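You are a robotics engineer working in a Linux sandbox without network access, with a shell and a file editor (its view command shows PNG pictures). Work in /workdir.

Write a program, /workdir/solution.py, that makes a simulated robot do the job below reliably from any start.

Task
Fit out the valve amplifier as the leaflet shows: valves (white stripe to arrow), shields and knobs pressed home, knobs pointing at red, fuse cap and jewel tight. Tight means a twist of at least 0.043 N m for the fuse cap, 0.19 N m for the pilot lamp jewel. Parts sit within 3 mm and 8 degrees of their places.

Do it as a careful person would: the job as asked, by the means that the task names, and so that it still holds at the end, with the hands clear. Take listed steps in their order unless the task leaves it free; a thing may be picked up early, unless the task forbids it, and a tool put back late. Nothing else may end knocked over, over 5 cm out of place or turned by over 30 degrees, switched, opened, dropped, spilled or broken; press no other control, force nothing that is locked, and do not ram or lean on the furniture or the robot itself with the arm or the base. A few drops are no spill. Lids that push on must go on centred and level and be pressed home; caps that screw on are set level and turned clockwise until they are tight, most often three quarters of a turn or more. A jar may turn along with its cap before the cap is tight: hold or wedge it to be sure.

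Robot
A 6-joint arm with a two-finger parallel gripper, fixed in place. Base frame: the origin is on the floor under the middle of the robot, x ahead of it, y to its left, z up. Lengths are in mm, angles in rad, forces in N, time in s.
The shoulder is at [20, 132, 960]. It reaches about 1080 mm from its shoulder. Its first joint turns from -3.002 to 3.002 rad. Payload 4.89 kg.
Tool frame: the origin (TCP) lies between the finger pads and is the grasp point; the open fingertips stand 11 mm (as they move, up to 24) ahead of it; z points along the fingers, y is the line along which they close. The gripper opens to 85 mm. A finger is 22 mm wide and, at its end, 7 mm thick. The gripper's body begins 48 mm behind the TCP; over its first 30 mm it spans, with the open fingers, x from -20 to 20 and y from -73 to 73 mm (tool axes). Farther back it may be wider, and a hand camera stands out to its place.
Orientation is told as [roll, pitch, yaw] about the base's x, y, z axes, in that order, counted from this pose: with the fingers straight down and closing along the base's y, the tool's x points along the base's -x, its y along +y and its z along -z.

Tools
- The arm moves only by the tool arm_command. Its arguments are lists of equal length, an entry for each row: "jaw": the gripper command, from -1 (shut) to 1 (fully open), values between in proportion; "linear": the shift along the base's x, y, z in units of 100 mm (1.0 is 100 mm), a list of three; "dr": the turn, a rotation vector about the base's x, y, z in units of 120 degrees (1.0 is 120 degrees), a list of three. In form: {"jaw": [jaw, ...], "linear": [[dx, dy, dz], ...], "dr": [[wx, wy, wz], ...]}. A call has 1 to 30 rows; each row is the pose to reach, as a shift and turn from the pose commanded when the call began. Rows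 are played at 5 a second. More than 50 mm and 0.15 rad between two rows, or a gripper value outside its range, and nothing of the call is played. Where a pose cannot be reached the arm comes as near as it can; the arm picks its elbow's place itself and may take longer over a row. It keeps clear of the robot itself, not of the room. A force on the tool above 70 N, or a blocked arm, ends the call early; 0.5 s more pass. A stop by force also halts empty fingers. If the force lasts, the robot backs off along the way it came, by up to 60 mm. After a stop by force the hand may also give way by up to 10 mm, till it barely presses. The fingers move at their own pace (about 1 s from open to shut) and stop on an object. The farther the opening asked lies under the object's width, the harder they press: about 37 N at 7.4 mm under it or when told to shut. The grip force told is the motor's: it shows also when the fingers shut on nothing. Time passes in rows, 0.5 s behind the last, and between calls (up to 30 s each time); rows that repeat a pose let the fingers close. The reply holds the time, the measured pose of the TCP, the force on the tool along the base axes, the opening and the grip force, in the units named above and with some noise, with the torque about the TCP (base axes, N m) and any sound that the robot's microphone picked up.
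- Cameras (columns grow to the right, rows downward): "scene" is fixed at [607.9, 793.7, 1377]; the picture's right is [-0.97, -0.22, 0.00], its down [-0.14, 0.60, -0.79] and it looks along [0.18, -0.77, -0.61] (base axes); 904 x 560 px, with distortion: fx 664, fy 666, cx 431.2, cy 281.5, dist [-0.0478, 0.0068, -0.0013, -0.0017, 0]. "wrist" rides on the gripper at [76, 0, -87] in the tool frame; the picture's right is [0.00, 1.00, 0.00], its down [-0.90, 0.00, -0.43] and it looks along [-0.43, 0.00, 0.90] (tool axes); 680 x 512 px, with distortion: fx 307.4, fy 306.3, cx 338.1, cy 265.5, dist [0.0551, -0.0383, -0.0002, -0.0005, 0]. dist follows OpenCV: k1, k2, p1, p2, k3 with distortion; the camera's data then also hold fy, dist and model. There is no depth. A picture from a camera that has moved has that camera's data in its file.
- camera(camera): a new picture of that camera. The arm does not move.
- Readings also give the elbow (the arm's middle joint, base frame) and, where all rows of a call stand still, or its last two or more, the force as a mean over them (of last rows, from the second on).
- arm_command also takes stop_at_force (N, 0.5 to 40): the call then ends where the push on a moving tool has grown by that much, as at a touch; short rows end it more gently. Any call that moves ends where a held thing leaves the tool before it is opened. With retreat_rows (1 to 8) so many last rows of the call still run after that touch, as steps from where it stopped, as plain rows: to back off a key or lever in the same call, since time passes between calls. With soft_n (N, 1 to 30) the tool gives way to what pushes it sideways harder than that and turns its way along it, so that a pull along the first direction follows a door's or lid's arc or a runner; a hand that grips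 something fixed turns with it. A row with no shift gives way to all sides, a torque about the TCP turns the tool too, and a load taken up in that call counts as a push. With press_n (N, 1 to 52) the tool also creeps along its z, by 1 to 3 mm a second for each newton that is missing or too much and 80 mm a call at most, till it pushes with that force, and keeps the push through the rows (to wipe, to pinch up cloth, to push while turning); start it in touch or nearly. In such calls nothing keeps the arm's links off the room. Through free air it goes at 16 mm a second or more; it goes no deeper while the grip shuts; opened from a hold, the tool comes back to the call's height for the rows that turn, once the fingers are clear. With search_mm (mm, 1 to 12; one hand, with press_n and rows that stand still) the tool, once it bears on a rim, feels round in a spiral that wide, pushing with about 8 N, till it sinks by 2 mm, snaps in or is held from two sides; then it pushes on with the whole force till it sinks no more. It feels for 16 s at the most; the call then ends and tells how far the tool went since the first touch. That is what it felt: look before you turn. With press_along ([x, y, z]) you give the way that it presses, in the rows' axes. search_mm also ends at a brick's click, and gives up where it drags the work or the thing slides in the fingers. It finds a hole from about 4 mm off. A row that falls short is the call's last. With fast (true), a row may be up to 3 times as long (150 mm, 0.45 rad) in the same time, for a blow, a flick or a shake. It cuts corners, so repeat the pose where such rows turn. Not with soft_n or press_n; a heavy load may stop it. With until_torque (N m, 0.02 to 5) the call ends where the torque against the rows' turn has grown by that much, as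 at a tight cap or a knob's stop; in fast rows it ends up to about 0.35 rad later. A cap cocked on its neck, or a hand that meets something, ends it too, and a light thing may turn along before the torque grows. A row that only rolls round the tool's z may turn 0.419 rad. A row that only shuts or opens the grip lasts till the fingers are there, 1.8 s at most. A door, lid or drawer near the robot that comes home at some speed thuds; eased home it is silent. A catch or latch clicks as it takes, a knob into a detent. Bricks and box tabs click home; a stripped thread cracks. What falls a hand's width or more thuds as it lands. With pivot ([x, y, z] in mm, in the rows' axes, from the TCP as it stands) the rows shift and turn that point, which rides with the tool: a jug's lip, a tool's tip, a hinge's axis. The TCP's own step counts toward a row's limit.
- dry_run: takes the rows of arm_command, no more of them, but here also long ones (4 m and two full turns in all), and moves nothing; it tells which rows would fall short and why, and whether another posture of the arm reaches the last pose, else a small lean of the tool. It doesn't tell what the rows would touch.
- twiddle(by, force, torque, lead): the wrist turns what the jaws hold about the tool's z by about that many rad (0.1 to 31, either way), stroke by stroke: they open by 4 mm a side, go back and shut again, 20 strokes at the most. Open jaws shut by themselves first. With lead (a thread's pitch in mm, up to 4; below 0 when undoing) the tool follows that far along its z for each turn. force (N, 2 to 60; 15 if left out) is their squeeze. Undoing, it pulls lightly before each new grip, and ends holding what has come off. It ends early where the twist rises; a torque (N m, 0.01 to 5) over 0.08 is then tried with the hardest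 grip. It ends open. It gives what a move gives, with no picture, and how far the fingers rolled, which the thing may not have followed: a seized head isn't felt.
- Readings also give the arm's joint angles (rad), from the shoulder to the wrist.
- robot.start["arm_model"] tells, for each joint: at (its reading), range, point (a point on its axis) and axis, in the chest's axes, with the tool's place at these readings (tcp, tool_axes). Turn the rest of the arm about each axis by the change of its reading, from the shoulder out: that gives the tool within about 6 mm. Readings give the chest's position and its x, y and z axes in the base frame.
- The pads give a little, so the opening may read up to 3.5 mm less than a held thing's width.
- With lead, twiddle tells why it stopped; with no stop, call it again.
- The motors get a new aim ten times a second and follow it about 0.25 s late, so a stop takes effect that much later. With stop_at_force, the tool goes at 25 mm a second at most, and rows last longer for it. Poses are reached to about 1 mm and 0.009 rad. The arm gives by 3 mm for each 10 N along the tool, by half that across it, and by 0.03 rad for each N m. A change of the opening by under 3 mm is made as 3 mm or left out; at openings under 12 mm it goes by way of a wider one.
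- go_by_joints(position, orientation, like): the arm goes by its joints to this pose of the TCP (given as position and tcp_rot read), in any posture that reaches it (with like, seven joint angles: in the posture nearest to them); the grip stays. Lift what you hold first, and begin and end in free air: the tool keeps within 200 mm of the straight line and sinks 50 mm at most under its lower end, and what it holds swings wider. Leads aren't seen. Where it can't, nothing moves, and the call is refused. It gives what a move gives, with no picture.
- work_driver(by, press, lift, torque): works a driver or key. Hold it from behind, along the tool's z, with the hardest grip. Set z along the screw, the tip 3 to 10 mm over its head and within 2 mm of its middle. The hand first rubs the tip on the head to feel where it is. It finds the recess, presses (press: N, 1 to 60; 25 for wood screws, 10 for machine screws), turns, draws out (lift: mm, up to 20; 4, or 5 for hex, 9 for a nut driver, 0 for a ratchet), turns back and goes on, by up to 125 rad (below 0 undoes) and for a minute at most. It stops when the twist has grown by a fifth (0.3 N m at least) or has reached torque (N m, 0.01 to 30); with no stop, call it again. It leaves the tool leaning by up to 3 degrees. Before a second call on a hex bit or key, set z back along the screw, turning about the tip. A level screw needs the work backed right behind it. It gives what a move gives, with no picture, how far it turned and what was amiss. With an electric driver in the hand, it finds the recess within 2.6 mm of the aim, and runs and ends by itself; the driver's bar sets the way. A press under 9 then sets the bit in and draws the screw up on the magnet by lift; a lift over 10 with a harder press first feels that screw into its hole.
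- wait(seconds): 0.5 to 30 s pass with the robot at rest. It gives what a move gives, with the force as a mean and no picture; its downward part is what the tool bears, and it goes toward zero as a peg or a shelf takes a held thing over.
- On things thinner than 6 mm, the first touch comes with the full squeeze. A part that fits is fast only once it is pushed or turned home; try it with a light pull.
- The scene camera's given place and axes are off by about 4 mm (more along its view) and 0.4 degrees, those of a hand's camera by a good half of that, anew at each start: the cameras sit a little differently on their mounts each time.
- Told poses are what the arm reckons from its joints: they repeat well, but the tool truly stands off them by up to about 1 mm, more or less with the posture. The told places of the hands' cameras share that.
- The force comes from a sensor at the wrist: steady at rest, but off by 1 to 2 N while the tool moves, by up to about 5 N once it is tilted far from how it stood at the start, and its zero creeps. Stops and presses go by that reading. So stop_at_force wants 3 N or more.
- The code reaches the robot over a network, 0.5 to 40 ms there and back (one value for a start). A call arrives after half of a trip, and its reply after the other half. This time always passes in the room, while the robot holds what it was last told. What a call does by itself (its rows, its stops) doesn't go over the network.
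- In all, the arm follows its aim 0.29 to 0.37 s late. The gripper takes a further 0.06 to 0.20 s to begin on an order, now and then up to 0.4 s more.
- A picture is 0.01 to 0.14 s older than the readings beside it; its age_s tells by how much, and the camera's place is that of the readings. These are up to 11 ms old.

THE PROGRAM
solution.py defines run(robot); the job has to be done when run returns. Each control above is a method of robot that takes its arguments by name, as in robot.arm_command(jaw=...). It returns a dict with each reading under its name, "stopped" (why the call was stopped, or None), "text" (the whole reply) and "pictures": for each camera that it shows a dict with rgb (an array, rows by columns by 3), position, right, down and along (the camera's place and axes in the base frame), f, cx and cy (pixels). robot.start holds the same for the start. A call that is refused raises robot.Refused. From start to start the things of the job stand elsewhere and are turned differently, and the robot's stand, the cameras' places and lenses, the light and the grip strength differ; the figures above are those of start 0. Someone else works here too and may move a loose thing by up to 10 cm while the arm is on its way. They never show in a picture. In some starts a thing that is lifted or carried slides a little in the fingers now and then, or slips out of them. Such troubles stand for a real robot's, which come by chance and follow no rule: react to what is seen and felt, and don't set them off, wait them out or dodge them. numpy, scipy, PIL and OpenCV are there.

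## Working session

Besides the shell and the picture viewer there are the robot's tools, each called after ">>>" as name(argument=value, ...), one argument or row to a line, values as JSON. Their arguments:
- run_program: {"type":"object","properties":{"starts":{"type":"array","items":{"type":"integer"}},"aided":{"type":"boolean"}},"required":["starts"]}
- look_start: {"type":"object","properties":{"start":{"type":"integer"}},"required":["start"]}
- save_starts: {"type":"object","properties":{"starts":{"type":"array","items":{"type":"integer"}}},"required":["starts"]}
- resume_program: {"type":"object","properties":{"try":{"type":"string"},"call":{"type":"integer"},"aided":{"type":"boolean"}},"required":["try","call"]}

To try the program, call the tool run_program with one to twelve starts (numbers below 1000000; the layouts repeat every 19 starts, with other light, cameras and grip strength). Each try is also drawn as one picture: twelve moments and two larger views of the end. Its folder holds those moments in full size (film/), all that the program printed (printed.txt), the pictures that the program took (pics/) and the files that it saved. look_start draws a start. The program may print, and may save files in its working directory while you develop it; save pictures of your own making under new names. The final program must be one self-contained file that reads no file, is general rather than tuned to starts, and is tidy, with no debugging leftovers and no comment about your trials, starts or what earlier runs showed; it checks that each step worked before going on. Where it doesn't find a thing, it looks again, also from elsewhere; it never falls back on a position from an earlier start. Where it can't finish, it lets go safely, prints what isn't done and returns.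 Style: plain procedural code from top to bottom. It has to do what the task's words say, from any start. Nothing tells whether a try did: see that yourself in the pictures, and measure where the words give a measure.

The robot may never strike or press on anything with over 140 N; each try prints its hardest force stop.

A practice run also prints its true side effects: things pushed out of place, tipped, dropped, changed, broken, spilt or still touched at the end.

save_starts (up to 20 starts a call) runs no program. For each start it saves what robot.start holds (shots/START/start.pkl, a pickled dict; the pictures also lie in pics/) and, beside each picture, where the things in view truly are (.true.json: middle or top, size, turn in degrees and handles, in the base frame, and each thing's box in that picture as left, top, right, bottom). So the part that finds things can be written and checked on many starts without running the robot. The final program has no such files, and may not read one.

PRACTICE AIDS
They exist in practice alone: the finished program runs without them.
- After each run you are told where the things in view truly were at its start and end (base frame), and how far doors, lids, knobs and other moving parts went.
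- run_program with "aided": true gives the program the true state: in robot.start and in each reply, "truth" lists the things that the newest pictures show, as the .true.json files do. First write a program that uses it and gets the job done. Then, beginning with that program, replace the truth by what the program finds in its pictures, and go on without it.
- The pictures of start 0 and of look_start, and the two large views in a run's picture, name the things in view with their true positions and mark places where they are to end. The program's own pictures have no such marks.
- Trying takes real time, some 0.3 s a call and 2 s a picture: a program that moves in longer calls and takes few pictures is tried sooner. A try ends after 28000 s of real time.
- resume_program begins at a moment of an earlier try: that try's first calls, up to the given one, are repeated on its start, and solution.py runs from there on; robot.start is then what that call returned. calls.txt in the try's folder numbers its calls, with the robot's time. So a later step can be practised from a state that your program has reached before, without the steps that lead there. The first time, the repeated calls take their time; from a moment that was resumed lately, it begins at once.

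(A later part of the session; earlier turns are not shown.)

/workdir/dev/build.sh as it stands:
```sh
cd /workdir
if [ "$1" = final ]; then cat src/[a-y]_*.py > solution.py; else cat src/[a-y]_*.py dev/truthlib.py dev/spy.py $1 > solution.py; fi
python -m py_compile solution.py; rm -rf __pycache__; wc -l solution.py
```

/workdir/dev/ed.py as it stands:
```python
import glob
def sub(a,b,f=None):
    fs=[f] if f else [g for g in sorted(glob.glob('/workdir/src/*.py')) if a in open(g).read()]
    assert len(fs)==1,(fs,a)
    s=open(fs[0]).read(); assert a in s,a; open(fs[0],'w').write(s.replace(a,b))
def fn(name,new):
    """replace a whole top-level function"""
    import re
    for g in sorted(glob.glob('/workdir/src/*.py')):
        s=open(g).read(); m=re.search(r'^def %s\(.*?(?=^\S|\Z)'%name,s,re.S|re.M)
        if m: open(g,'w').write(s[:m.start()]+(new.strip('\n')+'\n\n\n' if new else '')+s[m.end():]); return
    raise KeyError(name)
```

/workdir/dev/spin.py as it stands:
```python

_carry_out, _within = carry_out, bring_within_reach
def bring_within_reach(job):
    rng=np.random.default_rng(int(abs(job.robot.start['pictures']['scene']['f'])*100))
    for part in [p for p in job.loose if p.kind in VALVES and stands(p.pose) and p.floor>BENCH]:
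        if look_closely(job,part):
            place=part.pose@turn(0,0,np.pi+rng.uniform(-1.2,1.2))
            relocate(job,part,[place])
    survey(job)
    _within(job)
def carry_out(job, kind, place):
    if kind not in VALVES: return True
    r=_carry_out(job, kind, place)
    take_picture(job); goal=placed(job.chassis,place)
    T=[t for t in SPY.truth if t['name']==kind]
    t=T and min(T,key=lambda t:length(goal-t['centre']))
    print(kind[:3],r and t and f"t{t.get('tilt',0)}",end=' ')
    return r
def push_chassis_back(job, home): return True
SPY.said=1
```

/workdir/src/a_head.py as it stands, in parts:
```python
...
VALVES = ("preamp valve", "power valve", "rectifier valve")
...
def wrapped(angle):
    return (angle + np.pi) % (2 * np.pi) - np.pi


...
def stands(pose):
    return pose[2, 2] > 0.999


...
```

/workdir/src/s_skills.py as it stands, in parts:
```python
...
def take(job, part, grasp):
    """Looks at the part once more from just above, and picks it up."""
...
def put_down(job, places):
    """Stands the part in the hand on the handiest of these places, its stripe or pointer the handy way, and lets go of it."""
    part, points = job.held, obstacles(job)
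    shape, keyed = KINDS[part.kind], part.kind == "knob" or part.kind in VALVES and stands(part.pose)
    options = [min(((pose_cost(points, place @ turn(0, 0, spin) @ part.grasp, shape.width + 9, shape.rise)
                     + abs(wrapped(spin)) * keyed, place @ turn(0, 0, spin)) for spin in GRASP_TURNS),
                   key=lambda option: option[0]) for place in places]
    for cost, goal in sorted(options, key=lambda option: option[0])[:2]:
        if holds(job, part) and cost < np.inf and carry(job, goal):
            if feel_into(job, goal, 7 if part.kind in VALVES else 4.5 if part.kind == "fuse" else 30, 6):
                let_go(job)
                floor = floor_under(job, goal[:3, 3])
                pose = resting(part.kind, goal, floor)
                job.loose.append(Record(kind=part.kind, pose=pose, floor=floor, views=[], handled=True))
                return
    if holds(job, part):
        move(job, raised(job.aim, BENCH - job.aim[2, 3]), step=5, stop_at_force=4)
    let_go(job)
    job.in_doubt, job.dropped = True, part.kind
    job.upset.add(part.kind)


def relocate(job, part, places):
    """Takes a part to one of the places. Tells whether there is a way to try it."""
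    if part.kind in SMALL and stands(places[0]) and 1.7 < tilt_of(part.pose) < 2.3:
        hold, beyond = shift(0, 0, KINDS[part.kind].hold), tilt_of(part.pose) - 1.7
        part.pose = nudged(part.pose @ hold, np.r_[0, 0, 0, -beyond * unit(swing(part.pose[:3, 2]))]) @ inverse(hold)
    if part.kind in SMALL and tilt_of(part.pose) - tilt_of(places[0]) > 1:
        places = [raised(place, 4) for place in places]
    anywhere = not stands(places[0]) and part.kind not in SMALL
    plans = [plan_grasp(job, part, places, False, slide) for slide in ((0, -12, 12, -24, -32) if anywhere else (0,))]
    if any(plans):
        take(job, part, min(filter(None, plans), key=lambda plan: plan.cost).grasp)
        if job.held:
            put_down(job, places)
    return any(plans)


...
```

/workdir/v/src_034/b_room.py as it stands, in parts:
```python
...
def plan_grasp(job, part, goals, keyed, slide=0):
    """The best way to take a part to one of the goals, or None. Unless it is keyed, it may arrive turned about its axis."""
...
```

>>> run_program(
  starts=[45,26,33,105,106,76,132,119],
  aided=true,
)

```text
start 45: the program ran to its end; ended at 1042 s after 450 calls; force stops 0; side effects: none; picture: runs/037_start45/film.png
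truly, at the start (base frame, mm): amplifier chassis middle [918.0, 264.0, 801.0], turned 95.0 degrees; mains fuse middle [696.0, 181.0, 760.0], turned -83.0 degrees; preamp valve middle [762.0, 330.0, 781.0], turned -65.0 degrees; preamp valve middle [762.0, 150.0, 781.0], turned -125.0 degrees; valve shield middle [759.0, 50.0, 773.0], turned 117.0 degrees; valve shield middle [915.0, -33.0, 773.0], turned 89.0 degrees; power valve middle [669.0, 475.0, 755.0], turned 5.0 degrees; power valve middle [762.0, 210.0, 790.0], turned -50.0 degrees; rectifier valve middle [762.0, 270.0, 797.0], turned -115.0 degrees; fuse cap middle [710.0, 119.0, 748.0], turned -86.0 degrees; pilot lamp jewel middle [706.0, -37.0, 748.0], turned 55.0 degrees; pointer knob middle [767.0, 465.0, 748.0], turned 132.0 degrees; pointer knob middle [674.0, 376.0, 748.0], turned -147.0 degrees; pointer knob middle [678.0, 323.0, 748.0], turned -2.0 degrees; fuse block middle [696.0, 181.0, 748.0], turned -83.0 degrees; valve block middle [762.0, 270.0, 750.0], turned -90.0 degrees
truly, at the end (base frame, mm): amplifier chassis middle [880.0, 258.0, 801.0], turned 93.0 degrees; mains fuse middle [696.0, 181.0, 760.0], turned -83.0 degrees; preamp valve middle [885.0, 183.0, 821.0], turned 95.0 degrees; preamp valve middle [889.0, 113.0, 821.0], turned 94.0 degrees; valve shield middle [759.0, 50.0, 773.0], turned 117.0 degrees; valve shield middle [915.0, -33.0, 773.0], turned 89.0 degrees; power valve middle [881.0, 253.0, 830.0], turned 93.0 degrees; power valve middle [877.0, 318.0, 830.0], turned 90.0 degrees; rectifier valve middle [873.0, 393.0, 837.0], turned 94.0 degrees; fuse cap middle [806.0, -97.0, 748.0], turned -101.0 degrees; pilot lamp jewel middle [706.0, -37.0, 748.0], turned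 55.0 degrees; pointer knob middle [767.0, 465.0, 748.0], turned 132.0 degrees; pointer knob middle [674.0, 376.0, 748.0], turned -147.0 degrees; pointer knob middle [708.0, -148.0, 748.0], turned 93.0 degrees; fuse block middle [696.0, 181.0, 748.0], turned -83.0 degrees; valve block middle [756.0, 269.0, 750.0], turned -88.0 degrees
pre t0 pre t0 pow t1 pow t0 rec t0 survey; pull 37; aside; aside; survey; nostripe 578.3; aside; inhand preamp valve [ 0.7 -0.1 -3.7  1.6  1.6] 638.1; aside; aside; inhand power valve [-0.1 -2.   0.  -4.6 -0.1] 949.7 | cpu 103

start 26: the program ran to its end; ended at 1448 s after 626 calls; force stops 0; side effects: none; picture: runs/037_start26/film.png
truly, at the start (base frame, mm): amplifier chassis middle [918.0, 264.0, 801.0], turned 95.0 degrees; mains fuse middle [696.0, 181.0, 760.0], turned -83.0 degrees; preamp valve middle [762.0, 330.0, 781.0], turned -65.0 degrees; preamp valve middle [762.0, 150.0, 781.0], turned -125.0 degrees; valve shield middle [759.0, 50.0, 773.0], turned 117.0 degrees; valve shield middle [915.0, -33.0, 773.0], turned 89.0 degrees; power valve middle [669.0, 475.0, 755.0], turned 5.0 degrees; power valve middle [762.0, 210.0, 790.0], turned -50.0 degrees; rectifier valve middle [762.0, 270.0, 797.0], turned -115.0 degrees; fuse cap middle [710.0, 119.0, 748.0], turned -86.0 degrees; pilot lamp jewel middle [706.0, -37.0, 748.0], turned 55.0 degrees; pointer knob middle [767.0, 465.0, 748.0], turned 132.0 degrees; pointer knob middle [674.0, 376.0, 748.0], turned -147.0 degrees; pointer knob middle [678.0, 323.0, 748.0], turned -2.0 degrees; fuse block middle [696.0, 181.0, 748.0], turned -83.0 degrees
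truly, at the end (base frame, mm): amplifier chassis middle [881.0, 258.0, 801.0], turned 93.0 degrees; mains fuse middle [696.0, 181.0, 760.0], turned -83.0 degrees; preamp valve middle [886.0, 183.0, 821.0], turned 94.0 degrees; preamp valve middle [890.0, 113.0, 821.0], turned 93.0 degrees; valve shield middle [759.0, 50.0, 773.0], turned 117.0 degrees; valve shield middle [915.0, -33.0, 773.0], turned 89.0 degrees; power valve middle [882.0, 253.0, 830.0], turned 94.0 degrees; power valve middle [878.0, 318.0, 830.0], turned 93.0 degrees; rectifier valve middle [873.0, 393.0, 837.0], turned 93.0 degrees; fuse cap middle [700.0, 56.0, 748.0], turned -91.0 degrees; pilot lamp jewel middle [706.0, -37.0, 748.0], turned 55.0 degrees; pointer knob middle [767.0, 465.0, 748.0], turned 132.0 degrees; pointer knob middle [793.0, -94.0, 748.0], turned 94.0 degrees; pointer knob middle [701.0, -165.0, 748.0], turned 93.0 degrees; fuse block middle [696.0, 181.0, 748.0], turned -83.0 degrees; valve block middle [756.0, 269.0, 750.0], turned -88.0 degrees
pre t0 pre t0 pow t0 pow t0 rec t0 survey; pull 37; aside; aside; aside; survey; nostripe 596.8; aside; nostripe 701.7; aside; nostripe 781.9; aside; nostripe 864.8; aside; nostripe 949.3; aside; nostripe 1032.0; aside; aside; aside | cpu 128

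start 33: the program ran to its end; ended at 810 s after 356 calls; force stops 0; side effects: none; picture: runs/037_start33/film.png
truly, at the start (base frame, mm): amplifier chassis middle [878.0, 291.0, 801.0], turned 94.0 degrees; mains fuse middle [570.0, 263.0, 760.0], turned -92.0 degrees; preamp valve middle [688.0, 379.0, 781.0], turned -76.0 degrees; preamp valve middle [654.0, 202.0, 781.0], turned -136.0 degrees; valve shield middle [738.0, 46.0, 773.0], turned -54.0 degrees; valve shield middle [658.0, 12.0, 773.0], turned -84.0 degrees; power valve middle [764.0, 546.0, 755.0], turned -127.0 degrees; power valve middle [665.0, 261.0, 790.0], turned -61.0 degrees; rectifier valve middle [677.0, 320.0, 797.0], turned -126.0 degrees; fuse cap middle [575.0, 179.0, 748.0], turned -68.0 degrees; pilot lamp jewel middle [572.0, 105.0, 748.0], turned -68.0 degrees; pointer knob middle [650.0, 553.0, 748.0], turned -109.0 degrees; pointer knob middle [574.0, 464.0, 748.0], turned 151.0 degrees; pointer knob middle [582.0, 359.0, 748.0], turned 141.0 degrees; fuse block middle [570.0, 263.0, 748.0], turned -92.0 degrees
truly, at the end (base frame, mm): amplifier chassis middle [864.0, 288.0, 801.0], turned 93.0 degrees; mains fuse middle [570.0, 263.0, 760.0], turned -92.0 degrees; preamp valve middle [869.0, 213.0, 821.0], turned 93.0 degrees; preamp valve middle [872.0, 143.0, 821.0], turned 93.0 degrees; valve shield middle [738.0, 46.0, 773.0], turned -54.0 degrees; valve shield middle [658.0, 12.0, 773.0], turned -84.0 degrees; power valve middle [862.0, 348.0, 830.0], turned 93.0 degrees; power valve middle [865.0, 283.0, 830.0], turned 93.0 degrees; rectifier valve middle [858.0, 423.0, 837.0], turned 91.0 degrees; fuse cap middle [575.0, 179.0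, 748.0], turned -68.0 degrees; pilot lamp jewel middle [572.0, 105.0, 748.0], turned -68.0 degrees; pointer knob middle [650.0, 553.0, 748.0], turned -109.0 degrees; pointer knob middle [574.0, 464.0, 748.0], turned 151.0 degrees; pointer knob middle [582.0, 359.0, 748.0], turned 141.0 degrees; fuse block middle [570.0, 263.0, 748.0], turned -92.0 degrees; valve block middle [677.0, 320.0, 750.0], turned -101.0 degrees
pre t0 pre t0 pow t0 pow t0 rec t0 survey; pull 12; survey; aside; aside | cpu 82

start 105: the program ran to its end; ended at 850 s after 369 calls; force stops 0; side effects: none; picture: runs/037_start105/film.png
truly, at the start (base frame, mm): amplifier chassis middle [985.0, 148.0, 801.0], turned 90.0 degrees; mains fuse middle [697.0, 188.0, 760.0], turned -97.0 degrees; preamp valve middle [889.0, 373.0, 774.0], turned -157.0 degrees; preamp valve middle [762.0, 150.0, 781.0], turned -125.0 degrees; valve shield middle [766.0, 70.0, 773.0], turned -96.0 degrees; valve shield middle [832.0, -32.0, 773.0], turned -128.0 degrees; power valve middle [752.0, 459.0, 755.0], turned 54.0 degrees; power valve middle [762.0, 210.0, 790.0], turned -50.0 degrees; rectifier valve middle [847.0, 269.0, 758.0], turned 59.0 degrees; fuse cap middle [834.0, 29.0, 748.0], turned -52.0 degrees; pilot lamp jewel middle [754.0, 12.0, 748.0], turned -108.0 degrees; pointer knob middle [784.0, 534.0, 748.0], turned -170.0 degrees; pointer knob middle [689.0, 330.0, 748.0], turned -158.0 degrees; pointer knob middle [688.0, 266.0, 748.0], turned -32.0 degrees
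truly, at the end (base frame, mm): amplifier chassis middle [917.0, 146.0, 801.0], turned 89.0 degrees; mains fuse middle [697.0, 188.0, 760.0], turned -97.0 degrees; preamp valve middle [917.0, 71.0, 821.0], turned 89.0 degrees; preamp valve middle [916.0, 1.0, 821.0], turned 89.0 degrees; valve shield middle [766.0, 70.0, 773.0], turned -96.0 degrees; valve shield middle [695.0, -95.0, 773.0], turned -139.0 degrees; power valve middle [919.0, 206.0, 830.0], turned 88.0 degrees; power valve middle [918.0, 141.0, 830.0], turned 89.0 degrees; rectifier valve middle [920.0, 281.0, 837.0], turned 87.0 degrees; fuse cap middle [675.0, 5.0, 748.0], turned -32.0 degrees; pilot lamp jewel middle [754.0, 12.0, 748.0], turned -108.0 degrees; pointer knob middle [784.0, 534.0, 748.0], turned -170.0 degrees; pointer knob middle [689.0, 330.0, 748.0], turned -158.0 degrees; pointer knob middle [688.0, 266.0, 748.0], turned -32.0 degrees; fuse block middle [697.0, 188.0, 748.0], turned -97.0 degrees; valve block middle [762.0, 270.0, 750.0], turned -90.0 degrees
pre t0 pre t1 pow t0 pow t1 rec t0 survey; pull 67; aside; aside; aside; survey; aside | cpu 91

start 106: the program ran to its end; ended at 1047 s after 451 calls; force stops 0; side effects: none; picture: runs/037_start106/film.png
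truly, at the start (base frame, mm): amplifier chassis middle [931.0, 341.0, 801.0], turned 87.0 degrees; mains fuse middle [642.0, 195.0, 760.0], turned -97.0 degrees; preamp valve middle [771.0, 236.0, 774.0], turned -6.0 degrees; preamp valve middle [739.0, 71.0, 755.0], turned 178.0 degrees; valve shield middle [818.0, 108.0, 773.0], turned 62.0 degrees; valve shield middle [805.0, 8.0, 773.0], turned -162.0 degrees; power valve middle [620.0, 386.0, 755.0], turned 88.0 degrees; power valve middle [712.0, 210.0, 790.0], turned -50.0 degrees; rectifier valve middle [712.0, 270.0, 797.0], turned -115.0 degrees; fuse cap middle [720.0, -14.0, 748.0], turned -128.0 degrees; pilot lamp jewel middle [671.0, -8.0, 748.0], turned -83.0 degrees; pointer knob middle [783.0, 376.0, 748.0], turned 104.0 degrees; pointer knob middle [645.0, 443.0, 748.0], turned 56.0 degrees; pointer knob middle [627.0, 307.0, 748.0], turned -32.0 degrees; fuse block middle [642.0, 195.0, 748.0], turned -97.0 degrees; valve block middle [712.0, 270.0, 750.0], turned -90.0 degrees
truly, at the end (base frame, mm): amplifier chassis middle [820.0, 344.0, 801.0], turned 85.0 degrees; mains fuse middle [641.0, 195.0, 760.0], turned -96.0 degrees; preamp valve middle [807.0, 199.0, 821.0], turned 84.0 degrees; preamp valve middle [814.0, 269.0, 821.0], turned 85.0 degrees; valve shield middle [818.0, 108.0, 773.0], turned 62.0 degrees; valve shield middle [805.0, 8.0, 773.0], turned -162.0 degrees; power valve middle [820.0, 339.0, 830.0], turned 85.0 degrees; power valve middle [825.0, 403.0, 830.0], turned 84.0 degrees; rectifier valve middle [832.0, 478.0, 837.0], turned 84.0 degrees; fuse cap middle [720.0, -14.0, 748.0], turned -128.0 degrees; pilot lamp jewel middle [671.0, -8.0, 748.0], turned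 -83.0 degrees; pointer knob middle [653.0, 59.0, 748.0], turned 86.0 degrees; pointer knob middle [805.0, -89.0, 748.0], turned 85.0 degrees; pointer knob middle [682.0, -122.0, 748.0], turned 96.0 degrees; valve block middle [692.0, 272.0, 750.0], turned -95.0 degrees; fuse block middle [641.0, 195.0, 748.0], turned -96.0 degrees
pre t1 pre t0 pow t0 pow t0 rec t1 survey; pull 112; aside; aside; aside; aside; aside; survey; aside; aside; nostripe 947.2; aside | cpu 110

start 76: the program ran to its end; ended at 682 s after 301 calls; force stops 0; side effects: none; picture: runs/037_start76/film.png
truly, at the start (base frame, mm): amplifier chassis middle [856.0, 202.0, 801.0], turned 87.0 degrees; mains fuse middle [686.0, 50.0, 760.0], turned -84.0 degrees; preamp valve middle [706.0, 303.0, 781.0], turned -66.0 degrees; preamp valve middle [705.0, 123.0, 781.0], turned -126.0 degrees; valve shield middle [794.0, -62.0, 773.0], turned -118.0 degrees; valve shield middle [680.0, -184.0, 773.0], turned -76.0 degrees; power valve middle [707.0, 363.0, 790.0], turned -106.0 degrees; power valve middle [705.0, 183.0, 790.0], turned -51.0 degrees; rectifier valve middle [706.0, 243.0, 797.0], turned -116.0 degrees; fuse cap middle [639.0, 144.0, 748.0], turned -155.0 degrees; pilot lamp jewel middle [618.0, -61.0, 748.0], turned -74.0 degrees; pointer knob middle [640.0, 361.0, 748.0], turned -46.0 degrees; pointer knob middle [634.0, 288.0, 748.0], turned -139.0 degrees; pointer knob middle [641.0, 206.0, 748.0], turned -16.0 degrees; valve block middle [706.0, 243.0, 750.0], turned -91.0 degrees
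truly, at the end (base frame, mm): amplifier chassis middle [856.0, 202.0, 801.0], turned 87.0 degrees; mains fuse middle [686.0, 50.0, 760.0], turned -84.0 degrees; preamp valve middle [850.0, 57.0, 821.0], turned 87.0 degrees; preamp valve middle [853.0, 127.0, 821.0], turned 88.0 degrees; valve shield middle [794.0, -62.0, 773.0], turned -118.0 degrees; valve shield middle [680.0, -184.0, 773.0], turned -76.0 degrees; power valve middle [857.0, 197.0, 830.0], turned 89.0 degrees; power valve middle [860.0, 262.0, 830.0], turned 85.0 degrees; rectifier valve middle [863.0, 337.0, 837.0], turned 89.0 degrees; fuse cap middle [639.0, 144.0, 748.0], turned -155.0 degrees; pilot lamp jewel middle [618.0, -61.0, 748.0], turned -74.0 degrees; pointer knob middle [640.0, 361.0, 748.0], turned -46.0 degrees; pointer knob middle [634.0, 288.0, 748.0], turned -139.0 degrees; pointer knob middle [641.0, 206.0, 748.0], turned -16.0 degrees; valve block middle [706.0, 243.0, 750.0], turned -91.0 degrees; fuse block middle [686.0, 50.0, 748.0], turned -84.0 degrees
pre t0 pre t0 pow t1 pow t0 rec t0 survey; inhand power valve [ 0.3  0.7 -4.8 -0.2  0.6] 484.5 | cpu 62

start 132: the program ran to its end; ended at 813 s after 364 calls; force stops 0; side effects: none; picture: runs/037_start132/film.png
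truly, at the start (base frame, mm): amplifier chassis middle [888.0, 7.0, 801.0], turned -90.0 degrees; mains fuse middle [622.0, 62.0, 760.0], turned -83.0 degrees; preamp valve middle [706.0, 183.0, 781.0], turned -65.0 degrees; preamp valve middle [706.0, 3.0, 781.0], turned -125.0 degrees; valve shield middle [705.0, -79.0, 773.0], turned -85.0 degrees; valve shield middle [779.0, -219.0, 773.0], turned 18.0 degrees; power valve middle [841.0, 357.0, 755.0], turned -19.0 degrees; power valve middle [706.0, 63.0, 790.0], turned -50.0 degrees; rectifier valve middle [706.0, 123.0, 797.0], turned -115.0 degrees; fuse cap middle [615.0, -59.0, 748.0], turned -76.0 degrees; pilot lamp jewel middle [662.0, -147.0, 748.0], turned 163.0 degrees; pointer knob middle [764.0, 298.0, 748.0], turned 28.0 degrees; pointer knob middle [623.0, 246.0, 748.0], turned -118.0 degrees; pointer knob middle [634.0, 148.0, 748.0], turned -15.0 degrees; fuse block middle [622.0, 62.0, 748.0], turned -83.0 degrees
truly, at the end (base frame, mm): amplifier chassis middle [888.0, 7.0, 801.0], turned -90.0 degrees; mains fuse middle [622.0, 62.0, 760.0], turned -83.0 degrees; preamp valve middle [888.0, 82.0, 821.0], turned -90.0 degrees; preamp valve middle [888.0, 152.0, 821.0], turned -88.0 degrees; valve shield middle [705.0, -79.0, 773.0], turned -85.0 degrees; valve shield middle [779.0, -219.0, 773.0], turned 18.0 degrees; power valve middle [888.0, -53.0, 830.0], turned -88.0 degrees; power valve middle [888.0, 12.0, 830.0], turned -90.0 degrees; rectifier valve middle [889.0, -128.0, 837.0], turned -89.0 degrees; fuse cap middle [615.0, -59.0, 748.0], turned -76.0 degrees; pilot lamp jewel middle [662.0, -147.0, 748.0], turned 163.0 degrees; pointer knob middle [764.0, 298.0, 748.0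], turned 28.0 degrees; pointer knob middle [623.0, 246.0, 748.0], turned -118.0 degrees; pointer knob middle [634.0, 148.0, 748.0], turned -15.0 degrees; fuse block middle [622.0, 62.0, 748.0], turned -83.0 degrees; valve block middle [706.0, 123.0, 750.0], turned -90.0 degrees
pre t0 pre t0 pow t0 pow t0 rec t1 survey; aside; 563.2 travel<carry heard: thud | stopped in row 8: the held thing left the tool; the commanded pose is now the measured one; aside?; survey; aside | cpu 78

start 119: the program ran to its end; ended at 673 s after 302 calls; force stops 0; side effects: none; picture: runs/037_start119/film.png
truly, at the start (base frame, mm): amplifier chassis middle [843.0, -137.0, 801.0], turned 81.0 degrees; mains fuse middle [600.0, -222.0, 760.0], turned -85.0 degrees; preamp valve middle [662.0, 30.0, 781.0], turned -65.0 degrees; preamp valve middle [662.0, -150.0, 781.0], turned -125.0 degrees; valve shield middle [676.0, -270.0, 773.0], turned -61.0 degrees; valve shield middle [685.0, -379.0, 773.0], turned 81.0 degrees; power valve middle [823.0, 145.0, 755.0], turned -173.0 degrees; power valve middle [662.0, -90.0, 790.0], turned -50.0 degrees; rectifier valve middle [662.0, -30.0, 797.0], turned -115.0 degrees; fuse cap middle [617.0, -288.0, 748.0], turned -70.0 degrees; pilot lamp jewel middle [592.0, -359.0, 748.0], turned 111.0 degrees; pointer knob middle [688.0, 173.0, 748.0], turned -4.0 degrees; pointer knob middle [593.0, 69.0, 748.0], turned 49.0 degrees; pointer knob middle [589.0, -94.0, 748.0], turned 5.0 degrees
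truly, at the end (base frame, mm): amplifier chassis middle [843.0, -137.0, 801.0], turned 81.0 degrees; mains fuse middle [600.0, -222.0, 760.0], turned -85.0 degrees; preamp valve middle [832.0, -211.0, 821.0], turned 81.0 degrees; preamp valve middle [822.0, -281.0, 821.0], turned 80.0 degrees; valve shield middle [676.0, -270.0, 773.0], turned -61.0 degrees; valve shield middle [685.0, -379.0, 773.0], turned 81.0 degrees; power valve middle [853.0, -78.0, 830.0], turned 80.0 degrees; power valve middle [843.0, -142.0, 830.0], turned 82.0 degrees; rectifier valve middle [864.0, -4.0, 837.0], turned 82.0 degrees; fuse cap middle [617.0, -288.0, 748.0], turned -70.0 degrees; pilot lamp jewel middle [592.0, -359.0, 748.0], turned 111.0 degrees; pointer knob middle [688.0, 173.0, 748.0], turned -4.0 degrees; pointer knob middle [593.0, 69.0, 748.0], turned 49.0 degrees; pointer knob middle [589.0, -94.0, 748.0], turned 5.0 degrees; valve block middle [662.0, -30.0, 750.0], turned -90.0 degrees; fuse block middle [600.0, -222.0, 748.0], turned -85.0 degrees
pre t0 pre t0 pow t0 pow t0 rec t0 survey; aside | cpu 57
```

```bash
cd /workdir && grep -E "^=====|>> find_stripe|>> look_closely|>> fit" runs/037_start26/log.txt | cut -c1-150 | sed -n 8,40p; sed -n '/def all_found/,/^def /p' src/f_finding.py | head -20
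```

```text
===== preamp valve (-145, 0, 4)
>> look_closely 0.2s (True, 'preamp valve [761.7 149.4 760. ] t0 err [-1.2 -0.1  0.5 95.   0. ]')
>> find_stripe 0.2s (True, 'preamp valve [761.7 149.4 760. ] t0 err [-1.2 -0.1  0.5  1.6 -0. ]')
>> fit 0.3s (True, 'cost 5.5 tilt 0')
===== preamp valve (-75, 0, 4)
>> look_closely 0.2s (True, 'preamp valve [754.  330.1 760. ] t0 err [ -0.5   0.1   0.5 119.    0. ]')
>> find_stripe 2.1s (None, 'preamp valve [754.  330.1 760. ] t0 err [-0.5  0.1  0.5  3.  -0. ]')
>> look_closely 0.2s (True, 'rectifier valve [755.1 270.6 760. ] t0 err [-0.6 -0.3 -0.2 89.   0. ]')
>> look_closely 0.1s (True, 'preamp valve [754.  330.1 760. ] t0 err [-0.5  0.1  0.5  3.  -0. ]')
>> find_stripe 2.2s (None, 'preamp valve [754.  330.1 760. ] t0 err [-0.5  0.1  0.5  7.  -0. ]')
>> look_closely 0.1s (True, 'preamp valve [752.9 329.8 760. ] t0 err [-0.4  0.5  0.5  7.   0. ]')
>> find_stripe 1.6s (None, 'preamp valve [752.9 329.8 760. ] t0 err [-0.4  0.5  0.5 -7.   0. ]')
>> look_closely 0.1s (True, 'preamp valve [753.4 329.8 760. ] t0 err [-0.9  0.5  0.5 -7.   0. ]')
>> find_stripe 1.6s (None, 'preamp valve [753.4 329.8 760. ] t0 err [-0.9  0.5  0.5  5.   0. ]')
>> look_closely 0.1s (True, 'preamp valve [752.7 330.5 760. ] t0 err [-0.2 -0.3  0.5  5.   0. ]')
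>> find_stripe 1.6s (None, 'preamp valve [752.7 330.5 760. ] t0 err [-0.2 -0.3  0.5 -9.   0. ]')
>> look_closely 0.1s (True, 'preamp valve [752.1 329.6 760. ] t0 err [-0.6  0.7  0.5 -9.   0. ]')
>> find_stripe 1.7s (None, 'preamp valve [752.1 329.6 760. ] t0 err [-0.6  0.7  0.5  1.   0. ]')
>> look_closely 0.1s (True, 'preamp valve [753.3 329.6 760. ] t0 err [-0.7  0.7  0.5  0.   0. ]')
>> find_stripe 0.1s (True, 'preamp valve [753.3 329.6 760. ] t0 err [-0.7  0.7  0.5 -0.2  0. ]')
>> fit 0.5s (True, 'cost 1.2 tilt 5')
===== power valve (-5, 0, 4)
>> look_closely 1.1s (True, 'power valve [671.3 444.9 756.1] t91 err [ 0.2  1.  -0.5  0.  -0.1]')
>> look_closely 0.1s (True, 'power valve [753.1 329.9 760. ] t0 err [ -0.6   0.3   0.5 -79.    0. ]')
>> find_stripe 0.6s (True, 'power valve [753.1 329.9 760. ] t0 err [-0.6  0.3  0.5 -0.3  0. ]')
>> fit 0.5s (True, 'cost 1.1 tilt 0')
===== power valve (60, 0, 4)
>> look_closely 0.2s (True, 'power valve [759.7 211.4 760. ] t0 err [-1.2 -0.1  0.5 -0.1 -0. ]')
>> find_stripe 0.4s (True, 'power valve [759.7 211.4 760. ] t0 err [-1.2 -0.1  0.5  0.1 -0. ]')
>> look_closely 0.1s (True, 'power valve [755.6 270.4 760. ] t0 err [-1.1 -0.1  0.5  0.   0. ]')
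>> find_stripe 0.1s (True, 'power valve [755.6 270.4 760. ] t0 err [-1.1 -0.1  0.5 -1.1  0. ]')
>> fit 0.4s (True, 'cost 4.4 tilt 0')
===== rectifier valve (135, 0, 4)
def all_found(job):
    return not any(missing(job, kind) for kind in PIECES)


def missed_at(job, point):
```

```bash
cd /workdir && cat > dev/e25.py <<'EOF'
from ed import *
sub('''abs(wrapped(spin)) * keyed, place''','''wrapped(spin) ** 2 * keyed, place''')
sub('''    if any(plans):
        take(job, part, min(filter(None, plans), key=lambda plan: plan.cost).grasp)
''','''    if any(plans):
        facing = part.kind in VALVES and stands(part.pose) and plan_grasp(job, part, places, True)
        take(job, part, (facing or min(filter(None, plans), key=lambda plan: plan.cost)).grasp)
''')
EOF
cd dev && python3 e25.py && cd .. && sh dev/build.sh dev/spin.py
```

```text
1894 solution.py
```

>>> run_program(
  starts=[26,64,7,30],
  aided=true,
)

```text
start 26: the program ran to its end; ended at 1023 s after 431 calls; force stops 0; side effects: none; picture: runs/038_start26/film.png
truly, at the start (base frame, mm): amplifier chassis middle [918.0, 264.0, 801.0], turned 95.0 degrees; mains fuse middle [696.0, 181.0, 760.0], turned -83.0 degrees; preamp valve middle [762.0, 330.0, 781.0], turned -65.0 degrees; preamp valve middle [762.0, 150.0, 781.0], turned -125.0 degrees; valve shield middle [759.0, 50.0, 773.0], turned 117.0 degrees; valve shield middle [915.0, -33.0, 773.0], turned 89.0 degrees; power valve middle [669.0, 475.0, 755.0], turned 5.0 degrees; power valve middle [762.0, 210.0, 790.0], turned -50.0 degrees; rectifier valve middle [762.0, 270.0, 797.0], turned -115.0 degrees; fuse cap middle [710.0, 119.0, 748.0], turned -86.0 degrees; pilot lamp jewel middle [706.0, -37.0, 748.0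], turned 55.0 degrees; pointer knob middle [767.0, 465.0, 748.0], turned 132.0 degrees; pointer knob middle [674.0, 376.0, 748.0], turned -147.0 degrees; pointer knob middle [678.0, 323.0, 748.0], turned -2.0 degrees; fuse block middle [696.0, 181.0, 748.0], turned -83.0 degrees
truly, at the end (base frame, mm): amplifier chassis middle [881.0, 258.0, 801.0], turned 93.0 degrees; mains fuse middle [696.0, 181.0, 760.0], turned -83.0 degrees; preamp valve middle [885.0, 183.0, 821.0], turned 91.0 degrees; preamp valve middle [888.0, 113.0, 821.0], turned 91.0 degrees; valve shield middle [759.0, 50.0, 773.0], turned 117.0 degrees; valve shield middle [915.0, -33.0, 773.0], turned 89.0 degrees; power valve middle [878.0, 318.0, 830.0], turned 93.0 degrees; power valve middle [881.0, 253.0, 830.0], turned 93.0 degrees; rectifier valve middle [875.0, 392.0, 837.0], turned 93.0 degrees; fuse cap middle [700.0, 56.0, 748.0], turned -91.0 degrees; pilot lamp jewel middle [706.0, -37.0, 748.0], turned 55.0 degrees; pointer knob middle [767.0, 465.0, 748.0], turned 132.0 degrees; pointer knob middle [794.0, -95.0, 748.0], turned 103.0 degrees; pointer knob middle [700.0, -165.0, 748.0], turned 94.0 degrees; fuse block middle [696.0, 181.0, 748.0], turned -83.0 degrees; valve block middle [757.0, 270.0, 750.0], turned -88.0 degrees
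pre t0 pre t0 pow t0 pow t0 rec t0 survey; pull 37; aside; aside; aside; survey; nostripe 718.6; aside; aside | cpu 101

start 64: the program ran to its end; ended at 1109 s after 480 calls; force stops 0; side effects: none; picture: runs/038_start64/film.png
truly, at the start (base frame, mm): amplifier chassis middle [918.0, 264.0, 801.0], turned 95.0 degrees; mains fuse middle [696.0, 181.0, 760.0], turned -83.0 degrees; preamp valve middle [762.0, 330.0, 781.0], turned -65.0 degrees; preamp valve middle [762.0, 150.0, 781.0], turned -125.0 degrees; valve shield middle [759.0, 50.0, 773.0], turned 117.0 degrees; valve shield middle [915.0, -33.0, 773.0], turned 89.0 degrees; power valve middle [669.0, 475.0, 755.0], turned 5.0 degrees; power valve middle [762.0, 210.0, 790.0], turned -50.0 degrees; rectifier valve middle [762.0, 270.0, 797.0], turned -115.0 degrees; fuse cap middle [710.0, 119.0, 748.0], turned -86.0 degrees; pilot lamp jewel middle [706.0, -37.0, 748.0], turned 55.0 degrees; pointer knob middle [767.0, 465.0, 748.0], turned 132.0 degrees; pointer knob middle [674.0, 376.0, 748.0], turned -147.0 degrees; pointer knob middle [678.0, 323.0, 748.0], turned -2.0 degrees; fuse block middle [696.0, 181.0, 748.0], turned -83.0 degrees
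truly, at the end (base frame, mm): amplifier chassis middle [880.0, 258.0, 801.0], turned 93.0 degrees; mains fuse middle [696.0, 181.0, 760.0], turned -83.0 degrees; preamp valve middle [885.0, 183.0, 821.0], turned 92.0 degrees; preamp valve middle [888.0, 113.0, 821.0], turned 89.0 degrees; valve shield middle [759.0, 50.0, 773.0], turned 117.0 degrees; valve shield middle [915.0, -33.0, 773.0], turned 89.0 degrees; power valve middle [881.0, 253.0, 830.0], turned 94.0 degrees; power valve middle [877.0, 318.0, 830.0], turned 92.0 degrees; rectifier valve middle [873.0, 393.0, 837.0], turned 93.0 degrees; fuse cap middle [682.0, 44.0, 748.0], turned -92.0 degrees; pilot lamp jewel middle [706.0, -37.0, 748.0], turned 55.0 degrees; pointer knob middle [767.0, 465.0, 748.0], turned 132.0 degrees; pointer knob middle [756.0, -110.0, 748.0], turned 105.0 degrees; pointer knob middle [681.0, -157.0, 748.0], turned 94.0 degrees; fuse block middle [696.0, 181.0, 748.0], turned -83.0 degrees; valve block middle [756.0, 269.0, 750.0], turned -88.0 degrees
pre t0 pre t0 pow t0 pow t0 rec t0 survey; pull 37; aside; aside; aside; survey; inhand preamp valve [-1.1  0.2  0.1 -4.1 -0.3] 527.5; nostripe 625.5; aside; aside; nostripe 1008.2; aside | cpu 110

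start 7: the program ran to its end; ended at 1221 s after 516 calls; force stops 0; side effects: none; picture: runs/038_start7/film.png
truly, at the start (base frame, mm): amplifier chassis middle [918.0, 264.0, 801.0], turned 95.0 degrees; mains fuse middle [696.0, 181.0, 760.0], turned -83.0 degrees; preamp valve middle [762.0, 330.0, 781.0], turned -65.0 degrees; preamp valve middle [762.0, 150.0, 781.0], turned -125.0 degrees; valve shield middle [759.0, 50.0, 773.0], turned 117.0 degrees; valve shield middle [915.0, -33.0, 773.0], turned 89.0 degrees; power valve middle [669.0, 475.0, 755.0], turned 5.0 degrees; power valve middle [762.0, 210.0, 790.0], turned -50.0 degrees; rectifier valve middle [762.0, 270.0, 797.0], turned -115.0 degrees; fuse cap middle [710.0, 119.0, 748.0], turned -86.0 degrees; pilot lamp jewel middle [706.0, -37.0, 748.0], turned 55.0 degrees; pointer knob middle [767.0, 465.0, 748.0], turned 132.0 degrees; pointer knob middle [674.0, 376.0, 748.0], turned -147.0 degrees; pointer knob middle [678.0, 323.0, 748.0], turned -2.0 degrees; fuse block middle [696.0, 181.0, 748.0], turned -83.0 degrees
truly, at the end (base frame, mm): amplifier chassis middle [881.0, 258.0, 801.0], turned 93.0 degrees; mains fuse middle [696.0, 181.0, 760.0], turned -83.0 degrees; preamp valve middle [886.0, 183.0, 821.0], turned 93.0 degrees; preamp valve middle [890.0, 113.0, 821.0], turned 92.0 degrees; valve shield middle [759.0, 50.0, 773.0], turned 117.0 degrees; valve shield middle [915.0, -33.0, 773.0], turned 89.0 degrees; power valve middle [881.0, 253.0, 830.0], turned 94.0 degrees; power valve middle [878.0, 318.0, 830.0], turned 93.0 degrees; rectifier valve middle [873.0, 392.0, 837.0], turned 91.0 degrees; fuse cap middle [680.0, 58.0, 748.0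], turned -91.0 degrees; pilot lamp jewel middle [706.0, -37.0, 748.0], turned 55.0 degrees; pointer knob middle [767.0, 465.0, 748.0], turned 132.0 degrees; pointer knob middle [776.0, -113.0, 748.0], turned 107.0 degrees; pointer knob middle [679.0, -163.0, 748.0], turned 94.0 degrees; fuse block middle [696.0, 181.0, 748.0], turned -83.0 degrees; valve block middle [756.0, 269.0, 750.0], turned -88.0 degrees
pre t0 pre t0 pow t0 pow t0 rec t0 survey; pull 37; aside; aside; aside; survey; nostripe 604.0; aside; aside; nostripe 904.4; aside; nostripe 1008.5; aside | cpu 115

start 30: the program ran to its end; ended at 1004 s after 439 calls; force stops 0; side effects: none; picture: runs/038_start30/film.png
truly, at the start (base frame, mm): amplifier chassis middle [931.0, 341.0, 801.0], turned 87.0 degrees; mains fuse middle [642.0, 195.0, 760.0], turned -97.0 degrees; preamp valve middle [771.0, 236.0, 774.0], turned -6.0 degrees; preamp valve middle [739.0, 71.0, 755.0], turned 178.0 degrees; valve shield middle [818.0, 108.0, 773.0], turned 62.0 degrees; valve shield middle [805.0, 8.0, 773.0], turned -162.0 degrees; power valve middle [620.0, 386.0, 755.0], turned 88.0 degrees; power valve middle [712.0, 210.0, 790.0], turned -50.0 degrees; rectifier valve middle [712.0, 270.0, 797.0], turned -115.0 degrees; fuse cap middle [720.0, -14.0, 748.0], turned -128.0 degrees; pilot lamp jewel middle [671.0, -8.0, 748.0], turned -83.0 degrees; pointer knob middle [783.0, 376.0, 748.0], turned 104.0 degrees; pointer knob middle [645.0, 443.0, 748.0], turned 56.0 degrees; pointer knob middle [627.0, 307.0, 748.0], turned -32.0 degrees; fuse block middle [642.0, 195.0, 748.0], turned -97.0 degrees
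truly, at the end (base frame, mm): amplifier chassis middle [813.0, 345.0, 801.0], turned 85.0 degrees; mains fuse middle [636.0, 195.0, 760.0], turned -95.0 degrees; preamp valve middle [802.0, 200.0, 821.0], turned 83.0 degrees; preamp valve middle [808.0, 270.0, 821.0], turned 85.0 degrees; valve shield middle [818.0, 108.0, 773.0], turned 62.0 degrees; valve shield middle [805.0, 8.0, 773.0], turned -162.0 degrees; power valve middle [813.0, 340.0, 830.0], turned 87.0 degrees; power valve middle [819.0, 405.0, 830.0], turned 83.0 degrees; rectifier valve middle [824.0, 479.0, 837.0], turned 85.0 degrees; fuse cap middle [720.0, -14.0, 748.0], turned -128.0 degrees; pilot lamp jewel middle [671.0, -8.0, 748.0], turned -83.0 degrees; pointer knob middle [636.0, -95.0, 748.0], turned 86.0 degrees; pointer knob middle [663.0, 64.0, 748.0], turned 85.0 degrees; pointer knob middle [714.0, -139.0, 748.0], turned 96.0 degrees; valve block middle [686.0, 272.0, 750.0], turned -95.0 degrees; fuse block middle [636.0, 195.0, 748.0], turned -95.0 degrees
pre t0 pre t0 pow t1 pow t0 rec t1 survey; pull 117; aside; aside; aside; aside; aside; survey; aside; aside | cpu 106
```

```bash
cd /workdir && sh dev/build.sh final && python3 dev/lint.py; cp solution.py v/solution_039.py; rm -rf v/src_039; cp -r src v/src_039; awk 'length>130' solution.py; grep -n -i -E "truth|open\(|pickle" solution.py; diff v/solution_034.py solution.py | grep '^>' ; df -h /workdir | tail -1
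```

```text
1774 solution.py
unused ['run']
run unused set() undefined {'refusal'} shadows set()
long []
nodoc ['shift', 'turn', 'measured', 'look_from']
>                            width=28, hold=35, low=20, entry=10.5, rise=27, push=27),
>                           width=29.5, hold=44, low=26, entry=10.5, rise=27, push=27),
>                               width=38, hold=50, low=33, entry=10.5, rise=27, push=27),
>     """Looks at a standing valve from the sides where its stripe most likely is, till the stripe is seen face on.
> 
>     Tells whether it was seen. If not, the stripe is taken to be on the side that stayed most hidden.
>     """
>     part.pose = part.pose @ turn(0, 0, STRIPE_ANGLES[np.argmax(unseen)])
>         stance = turn(0, 0, heading(-job.bench[:, 1] if part.kind in VALVES else job.chassis[:, 0]))
>     """Stands the part in the hand on the handiest of these places, its stripe or pointer the handy way, and lets go of it."""
>     shape, keyed = KINDS[part.kind], part.kind == "knob" or part.kind in VALVES and stands(part.pose)
>                      + wrapped(spin) ** 2 * keyed, place @ turn(0, 0, spin)) for spin in GRASP_TURNS),
>         facing = part.kind in VALVES and stands(part.pose) and plan_grasp(job, part, places, True)
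>         take(job, part, (facing or min(filter(None, plans), key=lambda plan: plan.cost)).grasp)
> def stand_upright(job, goal):
>     """Draws a valve that leans in its socket back over it, and presses it down once more."""
>     upright, start = goal @ job.held.grasp, job.aim
>     for _ in range(4):
>         lean = difference(upright, measured(job))[:2]
>         if length(lean) > 1.2 and length(felt(job)[:2]) < 9:
>             move(job, shift(*-lean, 0) @ job.aim, step=1)
>     if job.aim is not start:
>         press(job, KINDS[job.held.kind].push, 14)
>         press(job, 1, 6)
> 
> 
>             if job.held.kind in VALVES and height_over(job, goal) <= shape.entry:
>                 stand_upright(job, goal)
/dev/vda        252G   20G   62G  25% /
```

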